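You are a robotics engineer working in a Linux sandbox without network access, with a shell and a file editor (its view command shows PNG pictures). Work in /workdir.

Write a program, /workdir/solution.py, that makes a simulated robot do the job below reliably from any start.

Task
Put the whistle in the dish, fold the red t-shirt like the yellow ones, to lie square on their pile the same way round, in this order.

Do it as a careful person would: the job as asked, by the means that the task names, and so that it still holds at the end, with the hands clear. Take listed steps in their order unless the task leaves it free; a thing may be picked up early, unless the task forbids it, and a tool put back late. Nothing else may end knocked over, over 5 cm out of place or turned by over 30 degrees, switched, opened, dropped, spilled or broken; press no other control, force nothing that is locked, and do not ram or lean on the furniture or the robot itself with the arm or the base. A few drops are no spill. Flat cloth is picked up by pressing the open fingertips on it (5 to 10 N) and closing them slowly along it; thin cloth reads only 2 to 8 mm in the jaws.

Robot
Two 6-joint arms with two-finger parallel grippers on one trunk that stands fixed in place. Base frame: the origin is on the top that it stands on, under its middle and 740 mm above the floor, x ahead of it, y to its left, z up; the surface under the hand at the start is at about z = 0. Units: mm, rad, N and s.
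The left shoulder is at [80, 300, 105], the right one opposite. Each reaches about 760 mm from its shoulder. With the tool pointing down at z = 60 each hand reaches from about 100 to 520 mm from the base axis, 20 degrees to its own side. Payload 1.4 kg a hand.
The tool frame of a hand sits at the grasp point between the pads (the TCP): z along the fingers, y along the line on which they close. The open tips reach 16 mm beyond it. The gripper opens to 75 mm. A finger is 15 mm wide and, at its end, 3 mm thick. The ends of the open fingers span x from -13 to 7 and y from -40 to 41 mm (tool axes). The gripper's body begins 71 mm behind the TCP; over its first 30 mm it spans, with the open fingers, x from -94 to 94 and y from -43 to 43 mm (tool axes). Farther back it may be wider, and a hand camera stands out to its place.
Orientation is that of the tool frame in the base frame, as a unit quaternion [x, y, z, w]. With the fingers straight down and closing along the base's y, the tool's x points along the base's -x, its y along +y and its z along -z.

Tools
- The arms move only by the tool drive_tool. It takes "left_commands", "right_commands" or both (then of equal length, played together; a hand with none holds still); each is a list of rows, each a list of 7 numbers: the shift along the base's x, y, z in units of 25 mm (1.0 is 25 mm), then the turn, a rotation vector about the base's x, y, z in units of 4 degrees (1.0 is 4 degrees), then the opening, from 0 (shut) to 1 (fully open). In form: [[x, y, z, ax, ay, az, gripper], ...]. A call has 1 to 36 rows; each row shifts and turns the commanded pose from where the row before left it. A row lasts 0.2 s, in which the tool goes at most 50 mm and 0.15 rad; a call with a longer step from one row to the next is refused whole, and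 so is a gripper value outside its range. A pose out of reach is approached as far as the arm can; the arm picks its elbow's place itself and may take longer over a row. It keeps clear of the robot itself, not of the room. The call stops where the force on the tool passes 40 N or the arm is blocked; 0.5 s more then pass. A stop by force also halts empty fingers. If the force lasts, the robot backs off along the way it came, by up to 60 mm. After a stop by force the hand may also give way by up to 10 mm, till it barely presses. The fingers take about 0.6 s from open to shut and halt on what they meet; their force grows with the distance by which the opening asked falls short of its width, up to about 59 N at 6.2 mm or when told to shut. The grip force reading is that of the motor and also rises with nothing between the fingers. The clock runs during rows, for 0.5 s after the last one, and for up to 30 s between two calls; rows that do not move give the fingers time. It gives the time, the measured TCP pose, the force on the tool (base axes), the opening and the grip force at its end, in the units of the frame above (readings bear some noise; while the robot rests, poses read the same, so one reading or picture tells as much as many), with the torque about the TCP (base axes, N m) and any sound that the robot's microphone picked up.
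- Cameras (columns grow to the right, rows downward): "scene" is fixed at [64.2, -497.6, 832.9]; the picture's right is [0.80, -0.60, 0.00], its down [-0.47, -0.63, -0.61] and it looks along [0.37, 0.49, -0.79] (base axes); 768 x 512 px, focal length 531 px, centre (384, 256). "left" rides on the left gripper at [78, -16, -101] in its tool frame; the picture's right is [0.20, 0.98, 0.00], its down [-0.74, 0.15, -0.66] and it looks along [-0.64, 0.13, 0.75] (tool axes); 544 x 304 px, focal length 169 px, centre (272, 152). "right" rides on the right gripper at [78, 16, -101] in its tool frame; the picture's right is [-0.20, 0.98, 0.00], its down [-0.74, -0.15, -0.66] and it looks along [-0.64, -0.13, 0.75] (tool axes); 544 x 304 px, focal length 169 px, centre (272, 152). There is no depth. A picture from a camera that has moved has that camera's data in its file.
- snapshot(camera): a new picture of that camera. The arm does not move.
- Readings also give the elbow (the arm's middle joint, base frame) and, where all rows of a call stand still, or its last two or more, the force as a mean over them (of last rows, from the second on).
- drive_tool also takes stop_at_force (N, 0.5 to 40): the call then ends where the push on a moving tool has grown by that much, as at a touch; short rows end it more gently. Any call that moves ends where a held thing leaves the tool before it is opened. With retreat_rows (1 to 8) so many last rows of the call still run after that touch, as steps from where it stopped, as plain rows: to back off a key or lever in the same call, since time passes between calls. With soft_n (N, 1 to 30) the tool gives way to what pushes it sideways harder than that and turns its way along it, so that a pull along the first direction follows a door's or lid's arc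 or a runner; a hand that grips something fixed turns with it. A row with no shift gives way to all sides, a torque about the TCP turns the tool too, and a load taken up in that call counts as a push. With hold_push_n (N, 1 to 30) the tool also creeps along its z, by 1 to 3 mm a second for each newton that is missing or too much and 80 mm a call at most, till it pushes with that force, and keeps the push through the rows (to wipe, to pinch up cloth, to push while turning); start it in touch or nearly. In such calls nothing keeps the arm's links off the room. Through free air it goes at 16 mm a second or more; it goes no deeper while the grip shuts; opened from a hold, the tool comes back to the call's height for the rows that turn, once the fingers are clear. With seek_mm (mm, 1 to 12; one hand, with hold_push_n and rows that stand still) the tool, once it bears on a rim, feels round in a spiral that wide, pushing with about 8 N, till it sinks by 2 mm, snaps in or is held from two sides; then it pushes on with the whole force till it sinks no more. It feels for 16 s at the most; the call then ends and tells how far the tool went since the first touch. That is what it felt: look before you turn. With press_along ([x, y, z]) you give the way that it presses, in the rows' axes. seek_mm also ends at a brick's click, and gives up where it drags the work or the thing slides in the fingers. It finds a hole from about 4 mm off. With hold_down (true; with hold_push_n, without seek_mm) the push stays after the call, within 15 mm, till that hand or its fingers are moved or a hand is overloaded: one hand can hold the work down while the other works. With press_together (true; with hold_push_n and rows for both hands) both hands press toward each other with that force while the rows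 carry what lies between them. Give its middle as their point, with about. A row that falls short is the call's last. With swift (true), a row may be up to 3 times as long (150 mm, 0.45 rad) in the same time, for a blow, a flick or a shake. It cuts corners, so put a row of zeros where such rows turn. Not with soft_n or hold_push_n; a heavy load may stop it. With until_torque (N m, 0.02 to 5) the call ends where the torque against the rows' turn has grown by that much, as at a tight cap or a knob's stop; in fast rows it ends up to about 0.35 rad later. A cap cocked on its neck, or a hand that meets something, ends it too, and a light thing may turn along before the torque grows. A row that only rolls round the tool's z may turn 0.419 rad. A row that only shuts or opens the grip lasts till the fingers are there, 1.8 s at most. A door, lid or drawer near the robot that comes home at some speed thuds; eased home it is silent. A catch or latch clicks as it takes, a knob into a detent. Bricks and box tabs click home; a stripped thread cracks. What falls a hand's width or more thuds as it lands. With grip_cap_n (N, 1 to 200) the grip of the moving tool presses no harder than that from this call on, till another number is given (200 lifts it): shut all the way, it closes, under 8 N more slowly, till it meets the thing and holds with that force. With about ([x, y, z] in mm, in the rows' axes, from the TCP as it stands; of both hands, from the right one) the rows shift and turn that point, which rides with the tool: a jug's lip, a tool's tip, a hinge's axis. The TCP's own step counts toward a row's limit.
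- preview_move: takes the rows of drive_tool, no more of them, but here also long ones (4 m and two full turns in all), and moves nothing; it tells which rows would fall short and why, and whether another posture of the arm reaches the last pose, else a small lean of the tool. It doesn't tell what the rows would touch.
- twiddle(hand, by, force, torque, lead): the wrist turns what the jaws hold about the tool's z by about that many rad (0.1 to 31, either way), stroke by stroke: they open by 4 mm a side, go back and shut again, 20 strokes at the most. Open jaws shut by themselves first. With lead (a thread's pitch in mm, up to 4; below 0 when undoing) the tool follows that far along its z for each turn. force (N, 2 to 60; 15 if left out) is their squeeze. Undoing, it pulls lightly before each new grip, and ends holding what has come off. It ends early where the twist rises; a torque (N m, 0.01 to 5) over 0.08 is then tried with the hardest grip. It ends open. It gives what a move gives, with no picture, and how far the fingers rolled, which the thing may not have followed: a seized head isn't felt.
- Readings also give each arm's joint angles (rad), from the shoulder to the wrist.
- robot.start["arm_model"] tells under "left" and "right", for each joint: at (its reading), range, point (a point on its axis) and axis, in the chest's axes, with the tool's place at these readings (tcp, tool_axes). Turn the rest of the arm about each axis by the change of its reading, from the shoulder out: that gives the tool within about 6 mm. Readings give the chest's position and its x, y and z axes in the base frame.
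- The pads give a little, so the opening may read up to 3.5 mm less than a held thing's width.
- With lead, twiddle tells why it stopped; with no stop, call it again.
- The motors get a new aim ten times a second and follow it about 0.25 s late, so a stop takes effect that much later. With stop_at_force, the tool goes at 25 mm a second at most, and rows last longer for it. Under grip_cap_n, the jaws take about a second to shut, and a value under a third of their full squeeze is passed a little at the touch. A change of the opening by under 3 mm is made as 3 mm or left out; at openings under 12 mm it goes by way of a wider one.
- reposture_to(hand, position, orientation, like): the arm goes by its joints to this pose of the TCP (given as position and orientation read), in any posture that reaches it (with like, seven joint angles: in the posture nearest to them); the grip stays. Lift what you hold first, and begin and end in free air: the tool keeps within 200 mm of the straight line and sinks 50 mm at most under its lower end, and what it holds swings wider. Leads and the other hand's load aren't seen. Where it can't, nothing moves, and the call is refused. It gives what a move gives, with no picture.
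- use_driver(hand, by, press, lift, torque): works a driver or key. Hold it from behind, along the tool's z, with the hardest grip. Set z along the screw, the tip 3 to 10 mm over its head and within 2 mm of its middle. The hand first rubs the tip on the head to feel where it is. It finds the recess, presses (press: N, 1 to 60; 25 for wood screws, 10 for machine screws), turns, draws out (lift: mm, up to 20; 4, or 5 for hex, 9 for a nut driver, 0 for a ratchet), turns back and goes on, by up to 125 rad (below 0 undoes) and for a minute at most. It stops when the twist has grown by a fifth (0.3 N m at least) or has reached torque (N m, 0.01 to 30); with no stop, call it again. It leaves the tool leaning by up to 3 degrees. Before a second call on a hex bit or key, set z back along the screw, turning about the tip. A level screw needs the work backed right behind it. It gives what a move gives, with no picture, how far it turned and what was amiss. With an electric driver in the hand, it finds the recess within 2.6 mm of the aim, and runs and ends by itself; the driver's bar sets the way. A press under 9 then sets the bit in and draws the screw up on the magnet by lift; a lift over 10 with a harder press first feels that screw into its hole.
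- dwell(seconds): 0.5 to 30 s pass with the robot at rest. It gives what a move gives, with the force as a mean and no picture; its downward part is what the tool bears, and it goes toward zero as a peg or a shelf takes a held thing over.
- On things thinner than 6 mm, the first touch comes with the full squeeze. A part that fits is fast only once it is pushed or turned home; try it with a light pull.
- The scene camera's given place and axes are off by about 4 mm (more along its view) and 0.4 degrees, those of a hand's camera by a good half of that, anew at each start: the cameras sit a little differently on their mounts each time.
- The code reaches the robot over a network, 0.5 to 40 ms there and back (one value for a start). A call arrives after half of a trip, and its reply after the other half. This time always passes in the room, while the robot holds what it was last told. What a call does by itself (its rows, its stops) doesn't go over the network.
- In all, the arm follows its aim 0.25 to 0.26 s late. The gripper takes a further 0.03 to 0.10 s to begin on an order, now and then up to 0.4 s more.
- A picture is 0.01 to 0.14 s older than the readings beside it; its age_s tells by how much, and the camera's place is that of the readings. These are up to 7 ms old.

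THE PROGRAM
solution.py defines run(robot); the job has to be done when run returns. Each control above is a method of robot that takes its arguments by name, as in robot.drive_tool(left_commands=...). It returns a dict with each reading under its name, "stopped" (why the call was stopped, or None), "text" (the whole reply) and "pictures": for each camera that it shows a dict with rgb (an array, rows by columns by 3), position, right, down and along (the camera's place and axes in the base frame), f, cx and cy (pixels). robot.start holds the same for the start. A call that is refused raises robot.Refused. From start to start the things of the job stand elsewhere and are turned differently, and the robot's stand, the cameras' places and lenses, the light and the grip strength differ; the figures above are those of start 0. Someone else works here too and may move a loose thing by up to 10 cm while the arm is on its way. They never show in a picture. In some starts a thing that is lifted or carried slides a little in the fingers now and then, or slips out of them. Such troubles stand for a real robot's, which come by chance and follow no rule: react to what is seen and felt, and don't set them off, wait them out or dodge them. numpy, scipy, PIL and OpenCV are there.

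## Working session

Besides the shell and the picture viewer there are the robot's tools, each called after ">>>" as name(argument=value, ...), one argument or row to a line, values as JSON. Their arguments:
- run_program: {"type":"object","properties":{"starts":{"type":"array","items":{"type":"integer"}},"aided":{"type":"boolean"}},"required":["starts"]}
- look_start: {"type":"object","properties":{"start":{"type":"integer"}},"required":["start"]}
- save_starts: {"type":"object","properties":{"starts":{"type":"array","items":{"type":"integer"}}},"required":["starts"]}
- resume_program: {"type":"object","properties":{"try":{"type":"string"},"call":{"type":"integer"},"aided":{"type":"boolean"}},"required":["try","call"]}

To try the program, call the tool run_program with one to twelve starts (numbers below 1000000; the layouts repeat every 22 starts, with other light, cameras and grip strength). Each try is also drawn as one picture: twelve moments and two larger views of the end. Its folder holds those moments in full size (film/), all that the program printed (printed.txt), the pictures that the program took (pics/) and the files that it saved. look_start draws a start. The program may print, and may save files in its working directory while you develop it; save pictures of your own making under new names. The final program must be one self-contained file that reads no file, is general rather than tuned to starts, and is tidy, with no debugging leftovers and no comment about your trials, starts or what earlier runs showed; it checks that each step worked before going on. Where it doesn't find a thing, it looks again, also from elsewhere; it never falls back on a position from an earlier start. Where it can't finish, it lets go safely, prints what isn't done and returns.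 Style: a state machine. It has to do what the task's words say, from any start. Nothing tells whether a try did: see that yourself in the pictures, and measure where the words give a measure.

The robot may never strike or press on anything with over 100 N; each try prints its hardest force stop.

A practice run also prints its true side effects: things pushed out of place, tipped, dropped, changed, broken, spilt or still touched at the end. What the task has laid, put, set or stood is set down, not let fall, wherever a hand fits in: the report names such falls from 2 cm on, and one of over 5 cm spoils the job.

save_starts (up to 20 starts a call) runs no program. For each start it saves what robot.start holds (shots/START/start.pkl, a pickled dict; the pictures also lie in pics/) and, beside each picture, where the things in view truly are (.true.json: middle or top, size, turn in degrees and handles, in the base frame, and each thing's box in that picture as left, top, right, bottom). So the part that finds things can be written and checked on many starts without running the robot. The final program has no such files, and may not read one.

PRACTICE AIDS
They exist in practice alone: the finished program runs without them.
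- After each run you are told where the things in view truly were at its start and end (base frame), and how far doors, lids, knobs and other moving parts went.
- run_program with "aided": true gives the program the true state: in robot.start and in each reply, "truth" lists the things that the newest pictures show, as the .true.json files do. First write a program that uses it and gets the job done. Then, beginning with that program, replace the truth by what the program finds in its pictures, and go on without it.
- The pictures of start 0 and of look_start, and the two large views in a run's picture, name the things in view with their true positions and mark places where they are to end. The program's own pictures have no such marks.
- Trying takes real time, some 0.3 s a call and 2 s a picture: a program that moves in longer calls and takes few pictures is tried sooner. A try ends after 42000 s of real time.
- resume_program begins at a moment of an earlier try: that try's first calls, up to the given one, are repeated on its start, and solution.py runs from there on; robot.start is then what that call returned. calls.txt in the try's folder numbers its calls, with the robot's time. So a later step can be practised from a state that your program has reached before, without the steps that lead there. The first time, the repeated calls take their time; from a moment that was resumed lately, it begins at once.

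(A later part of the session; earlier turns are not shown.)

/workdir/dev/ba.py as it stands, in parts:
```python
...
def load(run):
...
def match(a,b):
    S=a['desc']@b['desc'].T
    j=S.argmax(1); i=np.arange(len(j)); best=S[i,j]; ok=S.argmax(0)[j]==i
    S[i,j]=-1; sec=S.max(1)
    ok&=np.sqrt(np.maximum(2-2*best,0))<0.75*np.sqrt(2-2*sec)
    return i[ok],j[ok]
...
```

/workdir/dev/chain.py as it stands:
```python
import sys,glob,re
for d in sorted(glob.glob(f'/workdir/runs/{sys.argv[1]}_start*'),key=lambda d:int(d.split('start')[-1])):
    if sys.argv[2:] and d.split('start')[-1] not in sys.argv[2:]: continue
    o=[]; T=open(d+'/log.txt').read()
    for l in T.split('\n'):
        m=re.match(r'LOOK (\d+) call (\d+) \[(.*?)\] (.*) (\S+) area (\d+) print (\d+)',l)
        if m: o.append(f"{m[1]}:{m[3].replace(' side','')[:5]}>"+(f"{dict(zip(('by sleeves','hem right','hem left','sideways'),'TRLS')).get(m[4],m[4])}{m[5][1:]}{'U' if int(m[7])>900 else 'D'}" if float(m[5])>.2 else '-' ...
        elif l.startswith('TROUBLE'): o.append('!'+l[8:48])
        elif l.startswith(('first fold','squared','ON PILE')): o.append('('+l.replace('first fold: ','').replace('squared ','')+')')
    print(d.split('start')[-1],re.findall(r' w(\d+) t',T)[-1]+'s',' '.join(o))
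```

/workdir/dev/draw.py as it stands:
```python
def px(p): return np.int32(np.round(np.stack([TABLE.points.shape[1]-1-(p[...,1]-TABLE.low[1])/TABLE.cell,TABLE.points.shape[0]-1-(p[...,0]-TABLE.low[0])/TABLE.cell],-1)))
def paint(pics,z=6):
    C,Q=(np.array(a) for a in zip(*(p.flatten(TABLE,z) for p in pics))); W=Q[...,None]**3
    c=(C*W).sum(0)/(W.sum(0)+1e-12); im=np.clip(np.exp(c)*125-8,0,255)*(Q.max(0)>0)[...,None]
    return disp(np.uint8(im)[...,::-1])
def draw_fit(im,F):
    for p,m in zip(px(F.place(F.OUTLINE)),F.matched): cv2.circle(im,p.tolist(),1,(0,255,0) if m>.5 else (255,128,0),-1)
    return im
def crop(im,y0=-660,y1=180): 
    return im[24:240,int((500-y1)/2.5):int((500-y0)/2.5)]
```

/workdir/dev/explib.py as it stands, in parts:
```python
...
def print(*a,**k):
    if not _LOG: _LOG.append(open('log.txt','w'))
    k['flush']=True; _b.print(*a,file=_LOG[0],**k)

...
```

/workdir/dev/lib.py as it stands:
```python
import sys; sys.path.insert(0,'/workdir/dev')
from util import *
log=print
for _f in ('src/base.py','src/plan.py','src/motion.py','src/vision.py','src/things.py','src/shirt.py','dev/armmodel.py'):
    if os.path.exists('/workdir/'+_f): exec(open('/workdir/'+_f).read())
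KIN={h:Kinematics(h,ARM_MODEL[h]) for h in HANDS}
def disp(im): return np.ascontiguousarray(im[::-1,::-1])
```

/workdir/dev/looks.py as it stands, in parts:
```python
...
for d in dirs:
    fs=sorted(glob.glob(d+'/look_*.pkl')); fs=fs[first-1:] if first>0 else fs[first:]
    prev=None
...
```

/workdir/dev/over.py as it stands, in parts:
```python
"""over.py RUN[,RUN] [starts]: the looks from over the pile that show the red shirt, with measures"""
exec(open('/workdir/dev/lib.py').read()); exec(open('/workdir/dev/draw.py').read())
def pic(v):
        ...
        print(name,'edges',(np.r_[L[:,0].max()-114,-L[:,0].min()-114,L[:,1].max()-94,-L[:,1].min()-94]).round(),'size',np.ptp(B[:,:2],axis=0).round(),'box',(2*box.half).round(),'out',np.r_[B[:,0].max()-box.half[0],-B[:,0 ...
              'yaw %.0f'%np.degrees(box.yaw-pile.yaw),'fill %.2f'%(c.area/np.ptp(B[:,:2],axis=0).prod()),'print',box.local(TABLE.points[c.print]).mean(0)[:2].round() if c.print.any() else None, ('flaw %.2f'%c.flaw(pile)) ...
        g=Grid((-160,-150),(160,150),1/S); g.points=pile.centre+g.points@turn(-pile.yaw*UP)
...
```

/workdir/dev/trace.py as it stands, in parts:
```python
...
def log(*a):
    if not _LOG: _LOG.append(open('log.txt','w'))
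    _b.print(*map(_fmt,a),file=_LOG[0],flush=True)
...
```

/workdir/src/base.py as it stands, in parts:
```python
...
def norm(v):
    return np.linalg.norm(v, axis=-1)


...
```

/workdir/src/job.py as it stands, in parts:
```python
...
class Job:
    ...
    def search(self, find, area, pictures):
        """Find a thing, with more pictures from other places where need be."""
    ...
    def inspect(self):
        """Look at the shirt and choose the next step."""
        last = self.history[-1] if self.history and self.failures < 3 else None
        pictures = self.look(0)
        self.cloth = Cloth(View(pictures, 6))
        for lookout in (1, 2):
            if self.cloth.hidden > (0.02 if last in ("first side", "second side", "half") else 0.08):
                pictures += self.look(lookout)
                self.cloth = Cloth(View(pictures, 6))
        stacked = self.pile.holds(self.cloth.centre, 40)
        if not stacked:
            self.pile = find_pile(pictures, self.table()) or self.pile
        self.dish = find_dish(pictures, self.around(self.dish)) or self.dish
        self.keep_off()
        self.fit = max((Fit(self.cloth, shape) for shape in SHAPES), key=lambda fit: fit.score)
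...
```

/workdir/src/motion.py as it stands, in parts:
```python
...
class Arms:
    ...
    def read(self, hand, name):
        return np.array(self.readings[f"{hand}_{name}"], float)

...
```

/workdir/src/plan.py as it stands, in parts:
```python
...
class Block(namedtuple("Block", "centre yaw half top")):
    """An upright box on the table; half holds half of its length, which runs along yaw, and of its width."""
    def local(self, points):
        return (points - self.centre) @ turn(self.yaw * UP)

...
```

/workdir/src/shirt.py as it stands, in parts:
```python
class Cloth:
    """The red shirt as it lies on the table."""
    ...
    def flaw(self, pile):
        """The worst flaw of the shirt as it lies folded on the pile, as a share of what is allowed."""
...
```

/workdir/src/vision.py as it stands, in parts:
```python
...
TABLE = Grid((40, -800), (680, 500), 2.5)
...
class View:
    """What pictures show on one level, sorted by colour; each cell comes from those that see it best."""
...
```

View /workdir/dev/m0.png

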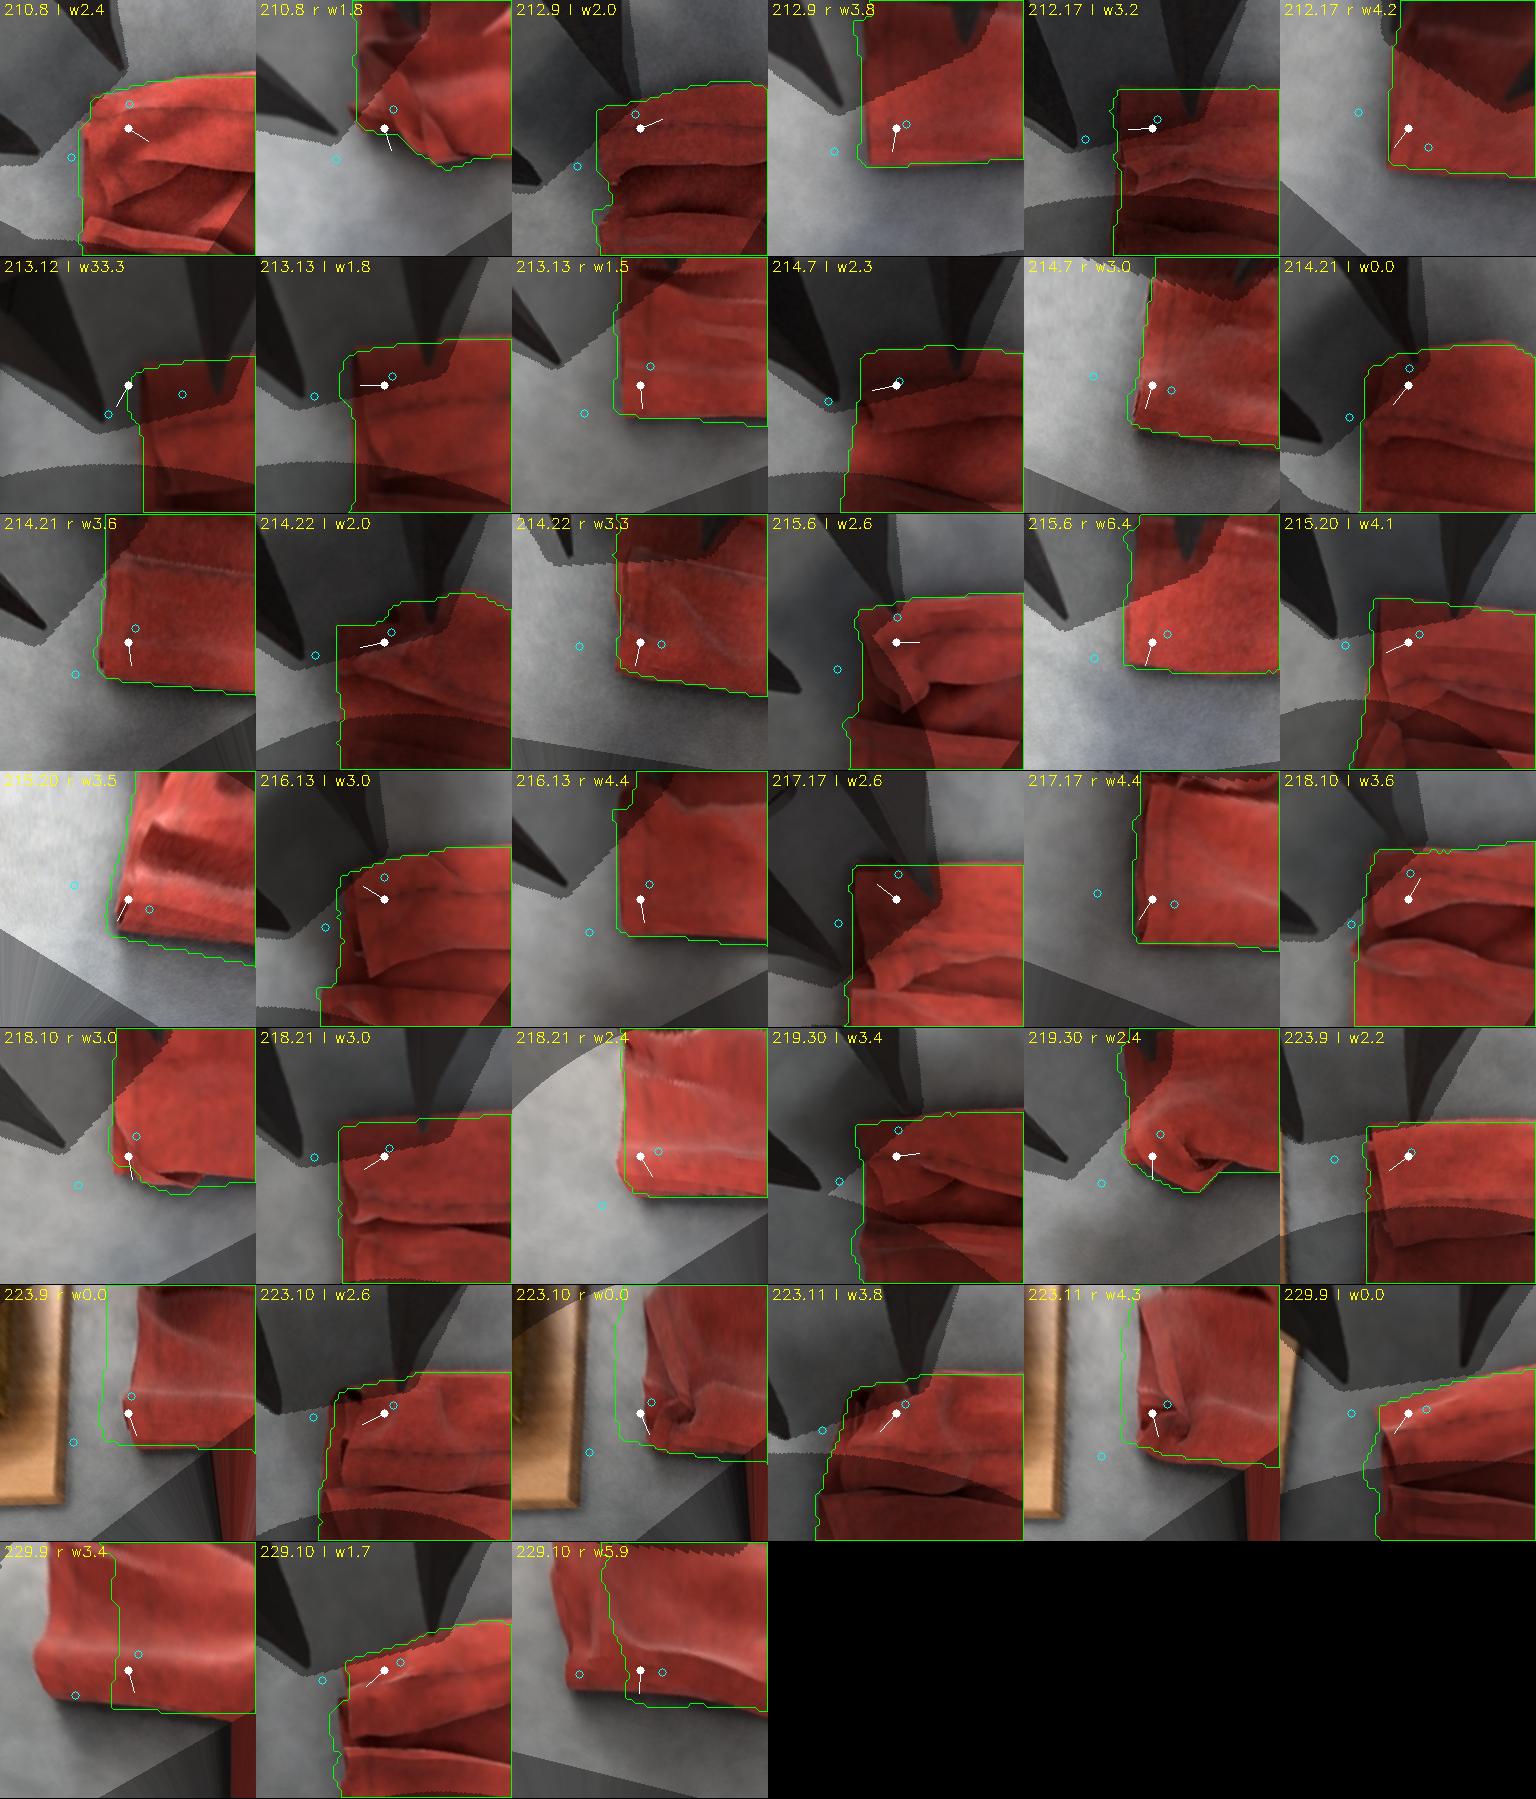

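```bash
cd /workdir && NOT=1 RY=96 R=66 SC=1.6 COLS=5 python3 dev/late.py 056 'first'; cp dev/m0.png dev/m1.png; NOT=1 RY=120 R=96 SC=0.95 COLS=7 python3 dev/late.py 056 'side|diag' 211 219; python3 dev/chain.py 056 | sed 's/([^)]*)//g' | cut -c1-1200
```

```text
210 3130s 1:>- 2:drag>- 3:ends>L.50D 4:side>S.71U 5:diago>L.82D 6:side>S.81U 7:first>S.85D   8:secon>-   9:half>-   10:stack>-
211 6587s 1:>- 2:drag>- 3:drag>- 4:drag>- 5:ends>S.32U 6:sleev>L.67U 7:side>S.67D 8:side>S.65U 9:diago>L.77D 10:side>S.60U 11:side>S.61D 12:diago>L.77D !a hand is empty @lift>check_hold 13:diago>- 14:drag>- 15:drag>- 16:ends>R.32U 17:drag>R.23D 18:drag>- 19:ends>T.66D 20:diago>L.71D 21:side>S.79U 22:first>S.64D   23:side>S.68U 24:diago>L.88D 25:side>S.69U 26:side>S.69D 27:diago>L.81D 28:side>S.65D 29:side>S.72U 30:first>S.44D  
212 4998s 1:>- 2:drag>- 3:ends>L.35D 4:drag>- 5:ends>L.84U 6:side>S.89D 7:side>S.79D 8:first>S.70D   9:secon>-   10:half>-  11:drag>- 12:drag>L.23D 13:ends>S.45D 14:side>S.84U 15:first>S.84D   !a hand is empty @turn_over>grasp>take>ch 16:first>S.85D   17:secon>-   18:half>-   19:stack>- 20:stack>R.24U
213 6681s 1:>- !a hand is empty @grasp>take>check_hold 2:>- 3:drag>- !a hand is empty @grasp>take>check_hold 4:drag>- 5:drag>- 6:ends>L.83U 7:side>S.78D 8:side>S.66U 9:diago>L.90D 10:side>S.83U 11:first>S.80D   12:secon>-   !a hand fell short of its goal @turn_over 13:secon>-   14:half>-   15:stack>- 16:stack>- 17:drag>- 18:drag>- !a hand is empty @grasp>take>check_hold 19:drag>- 20:ends>R.33U 21:drag>- 22:ends>T.86D 23:diago>L.75D 24:side>S.79D 25:side>S.69U 26:diago>L.84D 27:side>S.76U 28:first>S.83D   29:side>S.75U 30:first>S.65D   31:side>S.67U
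214 6294s 1:>- 2:drag>R.22D 3:ends>L.51D 4:side>S.79U 5:first>S.80D   !a hand is empty @turn_over>grasp>take>ch 6:first>S.78D   7:secon>-   8:half>-   9:stack>- 10:stack>- 11:drag>- 12:drag>- 13:ends>R.37U 14:sleev>S.39D 15:side>R.86U 16:sleev>T.79D 17:diago>L.75D 18:side>S.84D 19:side>S.87U 20:first>S.84D   21:secon>-   !a hand is empty @turn_over>grasp>take>ch 22:secon>-   23:half>-   24:stack>- 25:stack>L.28U
215 5609s 1:>- 2:drag>- 3:ends>L.76D 4:side>S.86U 5:first>S.78D   6:secon>-   7:half>-  !stopped in row 4 : the arm wa 8:half>-   9:stack>- 10:stack>R.38U !a hand is empty @grasp>take>check_hold 11:stack>R.44U 12:drag>- 13:drag>- 14:ends>L.22U 15:sleev>S.79D 16:diago>L.85U 17:side>S.83D 18:side>S.84U 19:first>S.78D   20:secon>-   21:half>-   22:stack>-
216 6576s 1:>- 2:drag>- 3:drag>- 4:ends>- 5:sleev>R.32U 6:drag>- 7:drag>- 8:ends>L.46D 9:side>L.57U 10:side>S.82D 11:side>S.78U 12:first>S.70D   13:secon>-   14:half>-   15:stack>- 16:stack>L.22U 17:drag>R.30U 18:drag>- 19:ends>R.41D 20:drag>- 21:ends>R.75D 22:sleev>T.70U !a hand is empty @lift>check_hold 23:sleev>- 24:drag>- 25:drag>- 26:ends>S.59D 27:diago>L.89D 28:side>S.63U
217 4981s 1:>- 2:drag>- 3:drag>- 4:ends>- 5:sleev>S.34U 6:diago>S.40D 7:drag>- 8:ends>R.37U 9:sleev>S.37D 10:side>R.80U 11:sleev>T.82D !a hand is empty @grasp>take>check_hold 12:sleev>T.79D 13:diago>L.73D 14:side>S.86D 15:side>S.90U 16:first>S.84D   17:secon>-   18:half>-   19:stack>-
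218 6459s 1:>- 2:drag>- 3:ends>- 4:drag>- 5:ends>R.89D 6:sleev>T.75D 7:diago>L.78D 8:side>S.87U 9:first>S.79D   10:secon>-   11:half>-   12:stack>- 13:stack>- !a hand is empty @grasp>take>check_hold 14:stack>- 15:drag>- 16:drag>- 17:ends>L.84U 18:side>S.87D 19:side>S.86U 20:first>S.84D   21:secon>-   22:half>-   23:stack>- 24:stack>-
219 7428s 1:>- 2:drag>L.24D 3:ends>L.82D !stopped in row 19 : the held 4:ends>S.60U 5:diago>L.73D 6:side>S.66U 7:side>S.74D 8:diago>L.76D 9:side>S.79D 10:side>S.79U 11:first>S.46D   12:side>S.55U 13:diago>L.65D 14:side>S.83U 15:first>S.72D   !a hand is empty @turn_over>grasp>take>ch 16:first>S.67D   17:side>S.65U 18:diago>L.83D 19:side>S.88U 20:first>S.67D   21:side>S.70U 22:first>L.38D  23:drag>- 24:drag>- 25:ends>R.40U 26:sleev>T.65U 27:diago>L.84D 28:side>S.85U 29:first>S.77D   30:secon>-   31:half>-   32:stack>- 33:stack>-
223 6656s 1:>- 2:drag>- 3:drag>- 4:ends>T.72D 5:diago>L.83D 6:side>S.77D 7:side>S.86U 8:first>S.81D   9:secon>-   !a hand is empty @turn_over>grasp>take>ch 10:secon>-   !a hand is empty @turn_over>grasp>take>ch 11:secon>-   12:half>-   13:stack>- 14:stack>- 15:drag>- 16:drag>R.21U 17:ends>R.88D 18:sleev>T.80D 19:diago>L.81D 20:side>S.77D 21:side>S.84U 22:first>S.61D   23:side>S.64U 24:diago>L.62D 25:side>S.37D 26:drag>- 27:drag>- 28:ends>L.85U 29:side>S.84D
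229 6655s 1:>- 2:drag>- 3:drag>- !a hand is empty @grasp>take>check_hold 4:drag>- 5:ends>L.86U 6:side>S.79D 7:side>S.85U 8:first>S.72D   9:secon>-   !a hand is empty @turn_over>grasp>take>ch 10:secon>-   11:half>-   12:stack>- 13:stack>- 14:drag>- 15:drag>- 16:ends>R.69U 17:sleev>T.77D 18:diago>L.74D 19:side>S.79D 20:side>S.86U 21:first>S.70D   22:side>S.74U 23:first>S.57D  24:diago>L.79U !a hand is empty @grasp>take>check_hold 25:diago>L.75U 26:side>S.49D 27:side>L.37D 28:drag>- 29:drag>- 30:ends>L.28D
```

View /workdir/dev/m1.png

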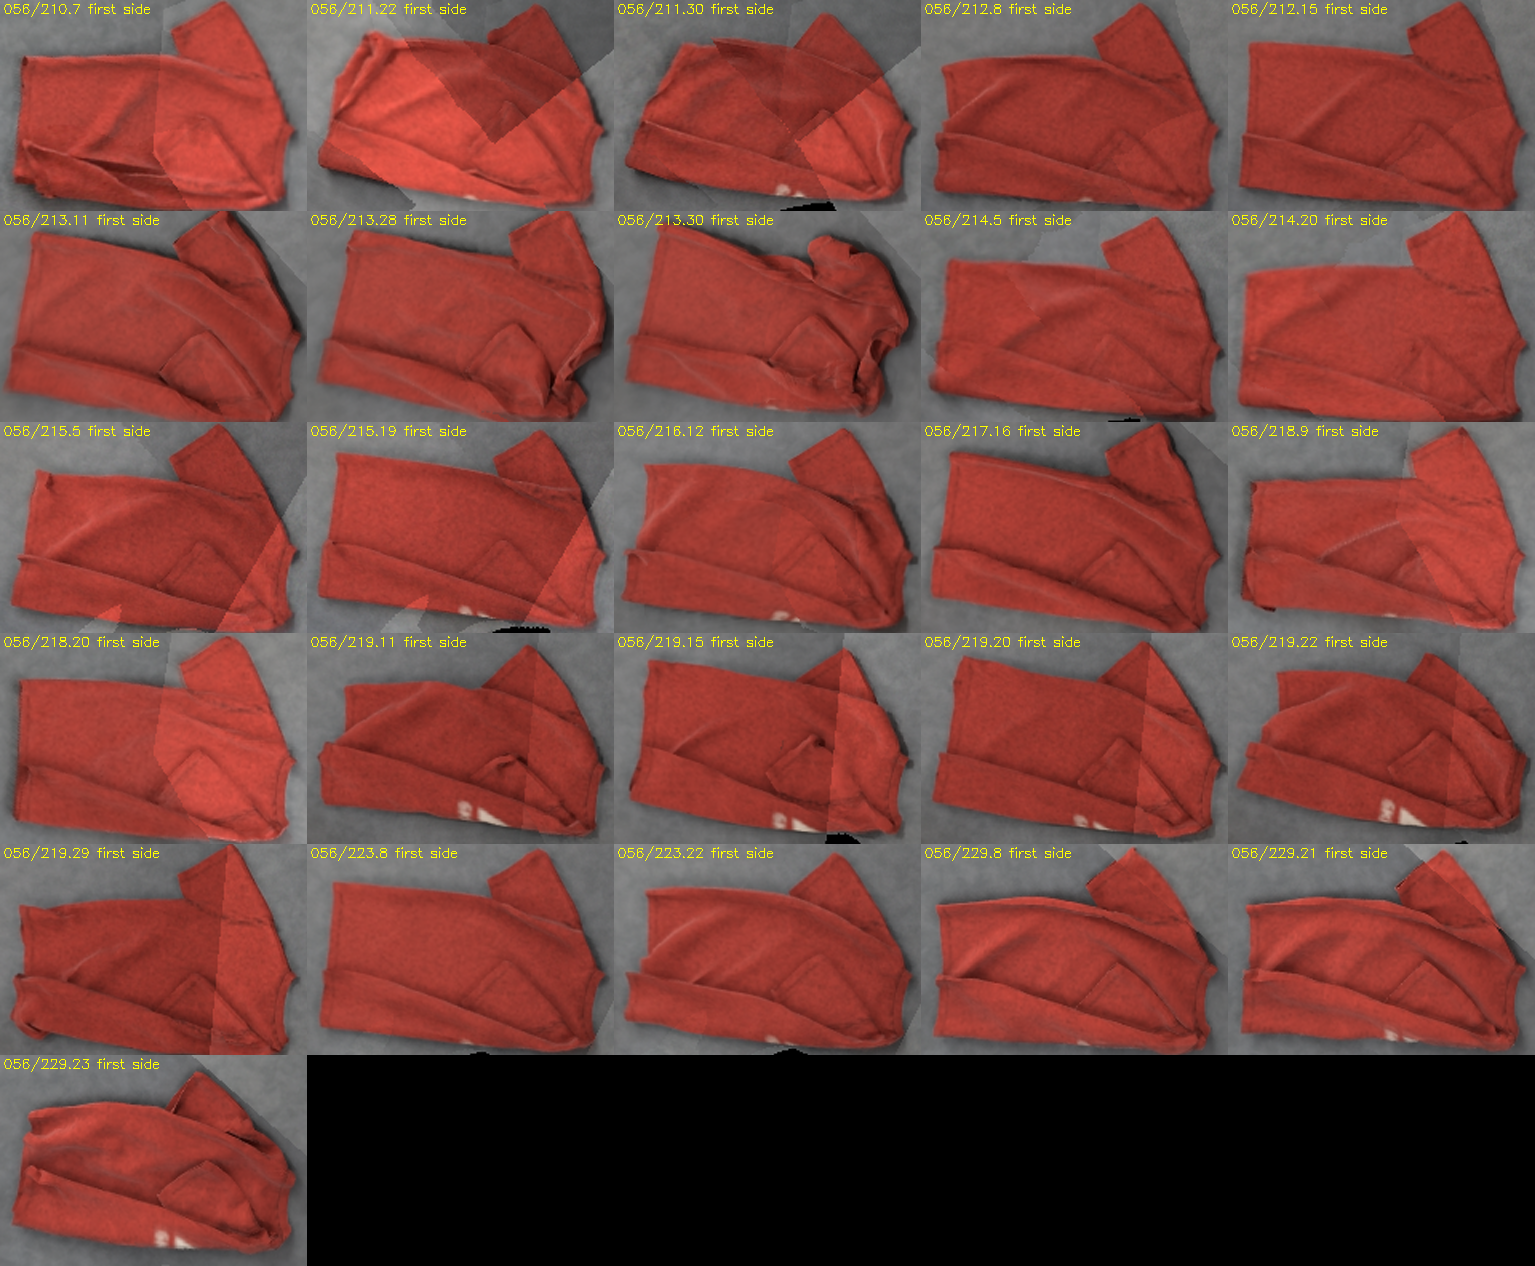

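View /workdir/dev/m0.png

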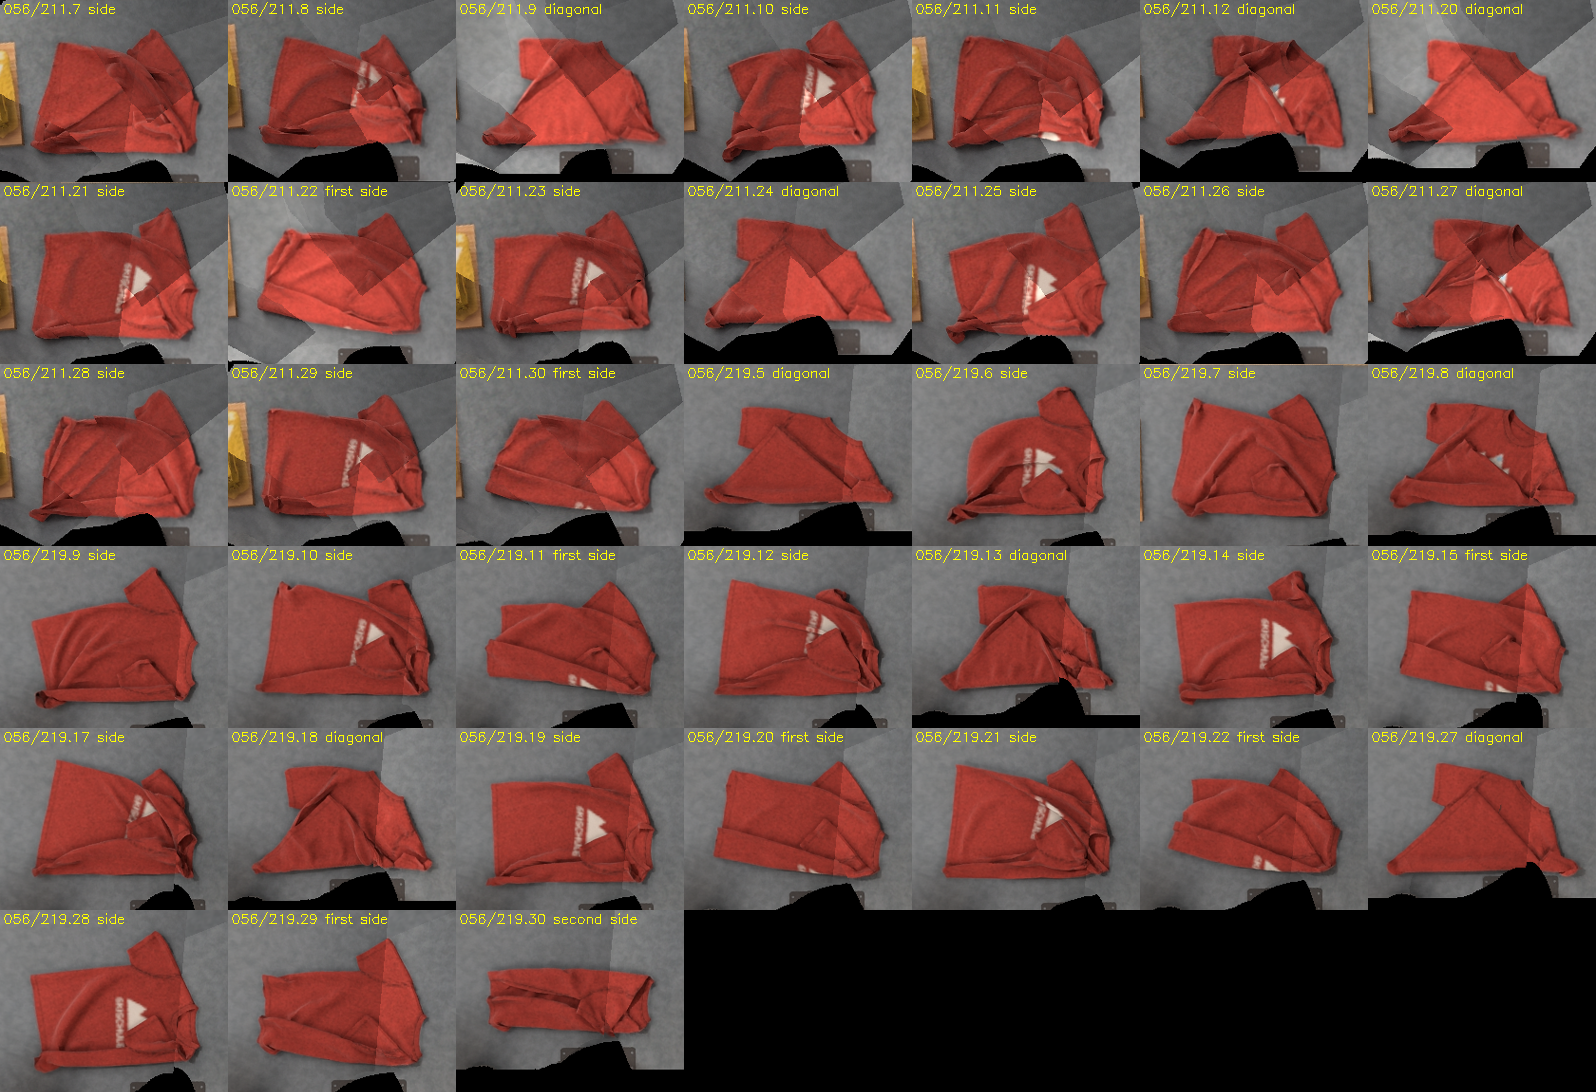

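```bash
cd /workdir && cat > dev/firsts.py <<'E'
import glob,re,sys,pickle,numpy as np
for d in [d for r in sys.argv[1].split(',') for d in sorted(glob.glob(f'/workdir/runs/{r}_start*'))]:
    txt=open(d+'/log.txt').read(); front=re.findall(r'front (\d+)',txt)
    for m in re.finditer(r'option first side (\S+) \S+\nSTATE lay\n(.*?)(?=STATE|\Z)',txt,re.S):
        b=m.group(2); l=re.search(r'\nlay (\S+) (.*)',b)
        if not l: continue
        nx=re.search(r'LOOK (\d+) .*?\] (\w[\w ]*?) (-?[\d.]+) area (\d+)',txt[m.end():]); pv=re.findall(r'LOOK (\d+) .*?\] (\w[\w ]*?) (-?[\d.]+) area (\d+)',txt[:m.start()])[-1]
        if not nx: continue
        rows=[x for x in b.split('\n') if re.match(r'\[\d+\] w',x)]
        P=lambda x:np.array([eval(v) for v in re.findall(r'\| . (\[.*?\]) F',x)]); F=lambda x:np.array([eval(v) for v in re.findall(r' F(\[.*?\])',x)])
        top,end=rows[-3],rows[-2]
        T=lambda n:[t for t in pickle.load(open(f'{d}/look_{int(n):02d}.pkl','rb'))['truth'] if t['name']=='red t-shirt'][0]
        s=T(nx.group(1)); H=sorted(s['own_corners'][:2]); N=np.array(s['neck']); s0=T(pv[0]); H0=sorted(s0['own_corners'][:2])[1]
        print(d[-12:],nx.group(1),'front',front[0],'len',l.group(1),'top dy',(P(top)[0]-P(top)[1])[1:],'pull',(F(top)[1,1]-F(top)[0,1])/2,'end d',P(end)[0]-P(end)[1],'pull',(F(end)[1,1]-F(end)[0,1])/2,'w',re.findall(r' w([\d.]+) g',end),
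              'HN %.0f>%.0f'%(np.linalg.norm(np.array(H0)-s0['neck']),np.linalg.norm(H[0]-N)),pv[2],'->',nx.group(3),nx.group(4),re.findall(r'collar (\d+) hem (\d+)',txt[m.end():].split('STATE')[1]))
E
python3 dev/firsts.py 054,055,056
```

```text
054_start176 10 front 594 len 370 top dy [373  60] pull 0.0 end d [ 91 403   5] pull -0.5 w ['2.3', '2.6'] HN 453>432 0.89 -> 0.79 105256 [('76', '210')]
054_start177 5 front 582 len 373 top dy [368  54] pull 1.0 end d [ 91 376  10] pull -2.5 w ['3.4', '3.0'] HN 450>420 0.89 -> 0.86 117012 [('96', '261')]
054_start178 12 front 580 len 367 top dy [361  56] pull -1.0 end d [ 85 371   2] pull -1.5 w ['2.4', '2.9'] HN 443>423 0.83 -> 0.88 111900 [('87', '258')]
054_start181 9 front 590 len 367 top dy [378  57] pull 0.0 end d [ 82 369  -1] pull -1.0 w ['2.6', '2.6'] HN 452>437 0.84 -> 0.85 105856 [('68', '246')]
054_start183 9 front 587 len 365 top dy [365  61] pull -1.0 end d [ 82 373   5] pull -1.0 w ['2.1', '3.1'] HN 441>428 0.81 -> 0.83 110506 [('88', '238')]
054_start185 12 front 537 len 366 top dy [368  57] pull 1.5 end d [ 93 397  10] pull -1.5 w ['2.8', '3.1'] HN 448>412 0.89 -> 0.79 108069 [('99', '210')]
054_start188 12 front 600 len 357 top dy [353  60] pull 0.5 end d [ 95 371  11] pull -0.5 w ['3.3', '3.0'] HN 436>434 0.82 -> 0.45 95450 [('75', '210')]
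054_start189 9 front 582 len 362 top dy [358  56] pull -0.5 end d [ 73 363   2] pull -1.5 w ['3.1', '2.8'] HN 428>415 0.85 -> 0.88 114750 [('99', '241')]
054_start190 14 front 587 len 357 top dy [363  59] pull 2.5 end d [ 76 357  10] pull 0.0 w ['2.4', '2.7'] HN 439>418 0.80 -> 0.90 113569 [('82', '262')]
054_start192 9 front 584 len 373 top dy [371  43] pull -0.5 end d [ 81 376  -8] pull -1.5 w ['2.8', '2.5'] HN 450>424 0.87 -> 0.88 112550 [('86', '250')]
054_start194 8 front 582 len 355 top dy [351  68] pull 0.0 end d [ 82 355   6] pull 0.0 w ['2.7', '2.7'] HN 435>413 0.78 -> 0.83 111175 [('78', '236')]
054_start197 8 front 582 len 367 top dy [370  61] pull 0.0 end d [ 89 367   5] pull -0.5 w ['2.5', '2.7'] HN 443>422 0.83 -> 0.87 110044 [('94', '252')]
055_start198 8 front 582 len 373 top dy [373  56] pull 1.0 end d [ 96 396   4] pull 0.0 w ['2.3', '3.9'] HN 454>426 0.88 -> 0.82 111738 [('92', '236')]
055_start199 9 front 582 len 370 top dy [374  68] pull -0.5 end d [ 86 391   6] pull -0.5 w ['2.8', '3.0'] HN 452>432 0.88 -> 0.84 105906 [('81', '219')]
055_start200 9 front 582 len 361 top dy [357  74] pull 0.5 end d [ 88 365   5] pull -1.0 w ['2.7', '2.7'] HN 432>415 0.81 -> 0.73 97962 [('80', '213')]
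055_start202 5 front 587 len 365 top dy [365  68] pull -0.5 end d [ 80 357   5] pull 0.5 w ['2.4', '3.5'] HN 447>419 0.88 -> 0.85 113312 [('109', '236')]
055_start203 8 front 584 len 373 top dy [375  54] pull 1.0 end d [ 82 374  -4] pull -0.5 w ['1.9', '3.0'] HN 454>425 0.85 -> 0.87 111375 [('90', '247')]
055_start204 7 front 590 len 371 top dy [370  51] pull 1.0 end d [ 84 368  -6] pull -1.0 w ['2.3', '3.0'] HN 456>429 0.81 -> 0.87 112944 [('85', '252')]
055_start205 8 front 590 len 363 top dy [371  68] pull -0.5 end d [ 96 372  10] pull -0.5 w ['2.6', '3.2'] HN 444>429 0.75 -> 0.65 97438 [('74', '233')]
055_start208 8 front 590 len 363 top dy [367  59] pull 0.0 end d [ 80 374   3] pull -2.0 w ['1.9', '3.5'] HN 446>420 0.85 -> 0.87 109762 [('90', '249')]
055_start209 9 front 584 len 365 top dy [376  62] pull 0.0 end d [ 88 360  -4] pull -1.0 w ['2.6', '2.9'] HN 454>424 0.86 -> 0.89 110850 [('91', '241')]
056_start210 7 front 584 len 362 top dy [359  70] pull 1.5 end d [110 381   2] pull -1.0 w ['2.4', '2.8'] HN 436>410 0.81 -> 0.85 102925 [('82', '216')]
056_start211 22 front 584 len 351 top dy [357  61] pull 0.0 end d [104 352  -5] pull -2.0 w ['1.9', '2.8'] HN 424>419 0.79 -> 0.64 99288 [('84', '219')]
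056_start211 30 front 584 len 361 top dy [372  69] pull 1.0 end d [100 363 -12] pull -1.0 w ['2.8', '2.6'] HN 442>427 0.72 -> 0.44 91338 [('74', '210')]
056_start212 8 front 592 len 366 top dy [367  70] pull 1.5 end d [101 368   5] pull -1.0 w ['2.8', '3.0'] HN 453>424 0.79 -> 0.70 99550 [('76', '200')]
056_start212 15 front 592 len 366 top dy [373  73] pull 1.0 end d [ 98 368   6] pull 0.5 w ['2.5', '2.8'] HN 448>418 0.84 -> 0.84 105194 [('74', '231')]
056_start213 11 front 582 len 370 top dy [369  73] pull 1.0 end d [ 97 355  -7] pull -1.0 w ['2.4', '2.4'] HN 446>425 0.83 -> 0.80 113312 [('104', '251')]
056_start213 28 front 582 len 350 top dy [337  60] pull 0.5 end d [ 91 326  -8] pull -2.0 w ['2.7', '2.4'] HN 415>381 0.76 -> 0.83 108738 [('109', '244')]
056_start213 30 front 582 len 342 top dy [337  63] pull 0.0 end d [ 93 314 -10] pull -0.5 w ['2.7', '3.3'] HN 415>374 0.75 -> 0.65 97550 [('98', '253')]
056_start214 5 front 597 len 367 top dy [358  75] pull 0.5 end d [104 369   5] pull 0.0 w ['2.3', '3.3'] HN 440>426 0.79 -> 0.80 100588 [('66', '209')]
056_start214 20 front 597 len 373 top dy [365  74] pull 0.5 end d [ 98 365   9] pull -1.5 w ['2.6', '2.6'] HN 447>416 0.87 -> 0.84 107006 [('81', '213')]
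056_start215 5 front 587 len 363 top dy [367  81] pull -1.0 end d [ 96 361   6] pull -0.5 w ['2.6', '3.5'] HN 441>417 0.86 -> 0.78 100419 [('82', '215')]
056_start215 19 front 587 len 363 top dy [367  64] pull 0.5 end d [103 356  -5] pull 0.0 w ['3.2', '3.5'] HN 442>421 0.84 -> 0.78 100081 [('65', '228')]
056_start216 12 front 580 len 377 top dy [366  78] pull 1.0 end d [103 376   5] pull 0.0 w ['2.6', '2.6'] HN 452>425 0.78 -> 0.70 100238 [('68', '221')]
056_start217 16 front 582 len 370 top dy [373  88] pull 1.0 end d [104 366  10] pull -1.0 w ['2.4', '2.9'] HN 455>427 0.90 -> 0.84 103412 [('77', '230')]
056_start218 9 front 590 len 369 top dy [355  70] pull 1.5 end d [118 372   4] pull 1.0 w ['2.8', '3.6'] HN 453>421 0.87 -> 0.79 95562 [('67', '200')]
056_start218 20 front 590 len 371 top dy [366  76] pull 1.0 end d [112 373   7] pull -0.5 w ['2.8', '2.6'] HN 456>414 0.86 -> 0.84 104225 [('79', '225')]
056_start219 11 front 587 len 366 top dy [365  75] pull 1.5 end d [108 361   7] pull 0.5 w ['3.0', '2.9'] HN 448>435 0.79 -> 0.46 89138 [('62', '189')]
056_start219 15 front 587 len 356 top dy [350  80] pull 0.5 end d [105 349   6] pull -0.5 w ['2.6', '3.0'] HN 416>410 0.83 -> 0.72 95256 [('71', '229')]
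056_start219 20 front 587 len 369 top dy [364  61] pull 0.0 end d [106 360  -8] pull -0.5 w ['2.6', '3.4'] HN 436>430 0.88 -> 0.67 99044 [('75', '232')]
056_start219 22 front 587 len 366 top dy [363  75] pull 1.5 end d [111 358   7] pull -1.0 w ['2.6', '3.8'] HN 441>433 0.70 -> 0.38 87725 []
056_start219 29 front 587 len 370 top dy [362  74] pull 1.5 end d [107 363   7] pull -0.5 w ['2.9', '3.8'] HN 453>413 0.85 -> 0.77 102281 [('84', '204')]
056_start223 8 front 540 len 367 top dy [360  81] pull 1.5 end d [106 380   5] pull -0.5 w ['2.2', '2.6'] HN 455>422 0.86 -> 0.81 102250 [('74', '227')]
056_start223 22 front 540 len 362 top dy [361  79] pull 1.5 end d [105 376   8] pull -0.5 w ['2.4', '2.9'] HN 438>426 0.84 -> 0.61 97431 [('77', '215')]
056_start229 8 front 527 len 370 top dy [376  67] pull 1.0 end d [112 400  12] pull -2.0 w ['2.7', '2.9'] HN 444>412 0.85 -> 0.72 99744 [('81', '204')]
056_start229 21 front 527 len 371 top dy [373  76] pull -0.5 end d [121 401   9] pull -0.5 w ['2.3', '2.9'] HN 448>420 0.86 -> 0.70 96656 [('73', '197')]
056_start229 23 front 527 len 356 top dy [369  68] pull -0.5 end d [119 386   8] pull -1.0 w ['2.9', '3.0'] HN 438>422 0.74 -> 0.57 90138 []
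```

```bash
cd /workdir && cat > dev/widths.py <<'E'
"""widths.py RUN[,RUN]: widths along the strip, the packet and the result"""
exec(open('/workdir/dev/lib.py').read())
import re
class Pic:
    def __init__(s,L): s.L=L
    def flatten(s,g,z): return np.float32(s.L['colours']),np.float32(s.L['quality'])
def lanes(c,box,xs):
    B=box.local(c.points); return ' '.join('%4.0f/%3.0f'%(B[abs(B[:,0]-x)<5,1].min(),B[abs(B[:,0]-x)<5,1].max()) for x in xs)+' = '+' '.join('%3.0f'%(np.ptp(B[abs(B[:,0]-x)<5,1])+1) for x in xs)
for d in [d for r in sys.argv[1].split(',') for d in sorted(glob.glob(f'/workdir/runs/{r}_start*'))]:
    if sys.argv[2:] and d.split('start')[-1] not in sys.argv[2:]: continue
    txt=open(d+'/log.txt').read(); prev=None
    for f in sorted(glob.glob(d+'/look_*.pkl')):
        L=pickle.load(open(f,'rb')); last=(L['history'] or [''])[-1]; same=prev==L['history']; prev=L['history']; n=int(f[-6:-4])
        if same or last not in ('second side','half','stack'): continue
        c=Cloth(View([Pic(L)],6)); s=([t for t in L['truth'] or [] if t['name']=='red t-shirt']+[None])[0]; pre=txt[:txt.index(f'LOOK {n} ')]
        if last=='second side':
            box=c.box(np.pi/2); h=box.half[0]
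            print(d[-12:],n,re.findall(r'collar (\d+) hem (\d+)',pre)[-1],'\n   strip ',lanes(c,box,(h-25,h/2,0,-h/2,-h+55)),'S',*[box.local(np.array(p))[:2].round() for p in s['own_corners'][2:]+[s['neck']]] if s else '')
        elif last=='half':
            box=c.box(np.pi/2); h=box.half[0]; print('   packet',lanes(c,box,(h-25,0,-h+55)))
        else:
            pile=Block(*L['pile']); box=c.box(pile.yaw); h=box.half[0]; w=re.findall(r' w([\d.]+) g',[l for l in pre[:pre.rindex('\nstack ')].split('\n') if l[0]=='['][-1])
            print('   pile  ',lanes(c,box,(h-25,0,-h+55)),'print',box.local(TABLE.points[c.print]).mean(0)[:2].round() if c.print.any() else '',w,'flaw %.2f'%c.flaw(pile))
E
python3 dev/widths.py 055,056
```

```text
055_start198 9 ('92', '236') 
   strip   -80/ 83  -85/ 85  -91/ 91  -93/ 92  -91/ 92 = 164 171 184 186 184 S [-136.   38.] [-91. -50.] [-210.   -2.]
   packet  -95/ 93  -94/ 94  -94/ 92 = 189 189 186
   pile    -94/ 92 -114/104 -108/109 = 187 219 218 print [42.  1.] ['5.3', '6.2'] flaw 1.63
055_start199 10 ('81', '219') 
   strip   -65/ 83  -80/ 80  -89/ 89  -87/ 91  -84/ 89 = 149 161 179 179 174 S [-137.   40.] [-73. -53.] [-211.   -1.]
   packet  -90/ 97 -105/100 -111/100 = 189 206 211
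   pile    -92/ 96  -96/ 95  -92/ 95 = 188 192 188 print [ 45. -24.] ['7.4', '7.6'] flaw 2.28
055_start200 10 ('80', '213') 
   strip   -73/ 82  -82/ 78  -84/ 86  -86/ 86  -87/ 85 = 156 161 171 174 174 S [-120.   33.] [-83. -52.] [-207.    2.]
   packet  -86/ 94  -96/ 97  -94/ 96 = 181 194 191
   pile    -85/ 79  -90/ 91  -97/ 94 = 166 182 192 print [ 43. -30.] ['8.8', '6.3'] flaw 1.33
055_start202 6 ('109', '236') 
   strip   -72/ 94  -88/ 89  -90/ 86  -91/103  -88/ 88 = 167 178 178 195 177 S [-106.   51.] [-87. -46.] [-207.  -14.]
   packet  -96/ 89  -92/ 98  -91/ 94 = 187 192 186
   pile    -84/ 87  -94/ 92  -98/ 96 = 172 187 194 print [29. -7.] ['8.0', '5.2'] flaw 1.37
055_start203 9 ('90', '247') 
   strip   -77/ 83  -86/ 82  -90/ 90  -96/ 91  -93/ 92 = 161 169 181 189 186 S [-140.   45.] [-91. -45.] [-212.    1.]
   packet  -97/ 93  -93/ 95  -92/ 93 = 191 189 186
   pile    -88/ 93 -104/104 -121/109 = 181 209 231 print [38.  1.] ['7.8', '6.7'] flaw 2.00
055_start204 8 ('85', '252') 
   strip   -78/ 80  -84/ 82  -88/ 85  -89/ 86  -84/ 84 = 159 166 174 176 169 S [-131.   56.] [-75. -56.] [-206.   -5.]
   packet  -89/ 84  -86/ 87  -83/ 87 = 174 174 172
   pile    -81/ 91 -100/100 -117/108 = 174 201 226 print [45. 12.] ['7.0', '5.3'] flaw 1.74
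055_start208 9 ('90', '249') 
   strip   -73/ 87  -86/ 84  -89/ 88  -87/ 90  -85/ 90 = 161 171 179 179 176 S [-109.   58.] [-82. -48.] [-202.   -1.]
   packet  -96/ 92  -92/ 91  -89/ 89 = 189 184 179
   pile    -89/ 88  -97/ 97 -107/100 = 178 195 208 print [43.  0.] ['6.4', '6.4'] flaw 0.94
055_start209 10 ('91', '241') 
   strip   -75/ 77  -81/ 82  -89/ 89  -87/ 91  -87/ 93 = 154 164 179 179 181 S [-118.   59.] [-82. -39.] [-201.    3.]
   packet  -95/ 93  -91/ 92  -92/ 88 = 189 184 182
   pile    -93/ 92  -97/ 94 -104/ 98 = 186 192 203 print [45. -5.] ['6.7', '6.7'] flaw 0.86
056_start210 8 ('82', '216') 
   strip   -73/ 67  -81/ 77  -81/ 84  -82/ 81  -77/ 78 = 141 159 166 163 156 S [-125.   41.] [-89. -62.] [-212.   -4.]
   packet  -83/ 88  -84/ 85  -82/ 84 = 171 170 166
   pile    -81/ 80  -92/ 91  -88/ 88 = 162 184 177 print [31.  2.] ['6.6', '6.6'] flaw 0.90
056_start212 9 ('76', '200') 
   strip   -71/ 87  -81/ 81  -82/ 85  -93/ 92  -89/ 96 = 159 164 169 186 186 S [-123.   40.] [-87. -31.] [-216.   -1.]
   packet  -91/ 95 -100/100  -99/ 99 = 188 201 199
056_start212 17 ('75', '228') 
   strip   -79/ 82  -85/ 83  -87/ 86  -90/ 90  -89/ 89 = 162 169 174 182 179 S [-129.   21.] [-79. -44.] [-217.   -1.]
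   packet  -95/ 91  -95/ 99  -97/ 94 = 187 195 192
   pile    -95/ 93 -107/107 -109/106 = 188 215 215 print [39. -3.] ['6.8', '7.5'] flaw 1.44
056_start213 12 ('104', '251') 
   strip   -82/ 90  -91/ 87  -87/ 85  -81/ 80  -78/ 78 = 173 180 172 162 157 S [-96.  56.] [-104.  -74.] [-227.  -42.]
   packet  -98/ 93 -100/110  -97/ 86 = 192 211 183
   pile    -80/ 99  -99/ 93  -60/ 93 = 180 194 153 print [40. 12.] ['7.2', '6.9'] flaw 1.56
056_start214 7 ('68', '205') 
   strip   -77/ 84  -84/ 85  -93/ 91  -86/ 88  -88/ 85 = 162 170 185 175 174 S [-124.   27.] [-70. -27.] [-222.   19.]
   packet  -93/ 94 -100/ 99 -100/ 96 = 187 200 197
   pile   -100/ 91 -100/109 -104/ 87 = 191 209 192 print [ 43. -25.] ['5.9', '8.6'] flaw 1.40
056_start214 21 ('81', '213') 
   strip   -83/ 81  -85/ 86  -87/ 87  -86/ 85  -84/ 80 = 164 172 174 172 164 S [-135.   83.] [-81. -44.] [-221.   -2.]
   packet  -89/ 91  -92/ 93  -94/ 91 = 181 186 186
   pile    -95/ 83  -93/ 97 -100/ 95 = 179 191 196 print [37.  2.] ['6.6', '7.3'] flaw 1.01
056_start215 6 ('82', '215') 
   strip   -75/ 85  -84/ 81  -86/ 87  -91/ 92  -88/ 90 = 161 166 174 184 179 S [-82.  34.] [-74. -45.] [-203.    1.]
   packet  -96/101 -105/104 -100/100 = 198 209 201
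   pile    -98/ 90 -104/107 -109/104 = 189 211 214 print [ 29. -20.] ['5.5', '5.8'] flaw 1.59
056_start215 20 ('65', '228') 
   strip   -80/ 74  -81/ 81  -78/ 84  -82/ 78  -84/ 81 = 154 163 163 161 166 S [-116.   48.] [-63. -44.] [-206.   -1.]
   packet  -89/ 89  -90/ 91  -93/ 87 = 179 182 181
   pile    -82/ 84  -97/ 89  -91/ 94 = 167 188 187 print [ 37. -14.] ['7.8', '5.8'] flaw 0.85
056_start216 13 ('68', '221') 
   strip   -73/ 85  -85/ 88  -89/ 87  -88/ 88  -83/ 92 = 159 174 176 177 177 S [-119.   24.] [-83. -66.] [-212.   -6.]
   packet  -96/ 92  -94/ 95  -94/ 90 = 189 190 185
   pile    -82/ 93 -116/121 -122/123 = 176 239 246 print [ 34. -15.] ['1.9', '1.9'] flaw 2.82
056_start217 17 ('77', '230') 
   strip   -69/ 82  -77/ 79  -84/ 75  -81/ 90  -80/ 83 = 152 157 160 172 164 S [-112.   55.] [-67. -58.] [-201.  -13.]
   packet  -94/ 90  -86/ 87  -84/ 84 = 185 175 170
   pile    -80/ 82  -91/ 91 -102/101 = 164 184 204 print [35. -1.] ['7.7', '6.2'] flaw 0.94
056_start218 10 ('67', '200') 
   strip   -69/ 81  -76/ 75  -81/ 77  -86/ 87  -87/ 93 = 151 151 159 174 181 S [-129.   54.] [-72. -27.] [-211.   24.]
   packet  -86/ 87  -90/ 90  -94/ 94 = 174 181 189
   pile    -81/ 79  -90/113  -96/ 90 = 162 204 188 print [ 37. -23.] ['6.8', '6.6'] flaw 2.06
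056_start218 21 ('79', '225') 
   strip   -76/ 75  -79/ 76  -80/ 81  -85/ 83  -84/ 86 = 151 156 161 169 171 S [-127.   67.] [-80. -46.] [-211.    9.]
   packet  -90/ 86  -89/ 90  -88/ 88 = 177 180 177
   pile    -77/ 85  -89/ 89  -90/ 96 = 163 179 187 print [ 38. -12.] ['6.0', '8.4'] flaw 1.06
056_start219 30 ('84', '204') 
   strip   -69/ 84  -76/ 74  -80/ 78  -79/ 89  -76/ 82 = 154 151 159 169 159 S [-107.   79.] [-71. -49.] [-205.   -7.]
   packet  -89/ 86  -88/ 90  -95/ 90 = 176 179 186
   pile    -90/ 80  -98/ 95  -95/ 90 = 171 194 186 print [44. -7.] ['6.2', '5.9'] flaw 1.16
056_start223 9 ('74', '227') 
   strip   -72/ 79  -77/ 79  -80/ 81  -81/ 87  -81/ 84 = 152 157 162 169 167 S [-126.   58.] [-76. -52.] [-208.    0.]
   packet  -89/ 87  -91/ 93  -87/ 87 = 177 185 175
   pile    -80/ 85 -103/105 -114/114 = 166 209 229 print [39.  1.] ['7.0', '1.9'] flaw 1.73
056_start229 9 ('81', '204') 
   strip   -73/ 85  -86/ 84  -88/ 88  -92/ 94  -88/ 95 = 159 171 176 186 184 S [-83.   6.] [-72. -54.] [-200.  -12.]
   packet  -98/ 97 -100/100  -95/ 95 = 196 201 191
   pile    -98/ 97 -114/119 -119/113 = 196 233 234 print [ 47. -33.] ['1.7', '7.2'] flaw 2.27
```

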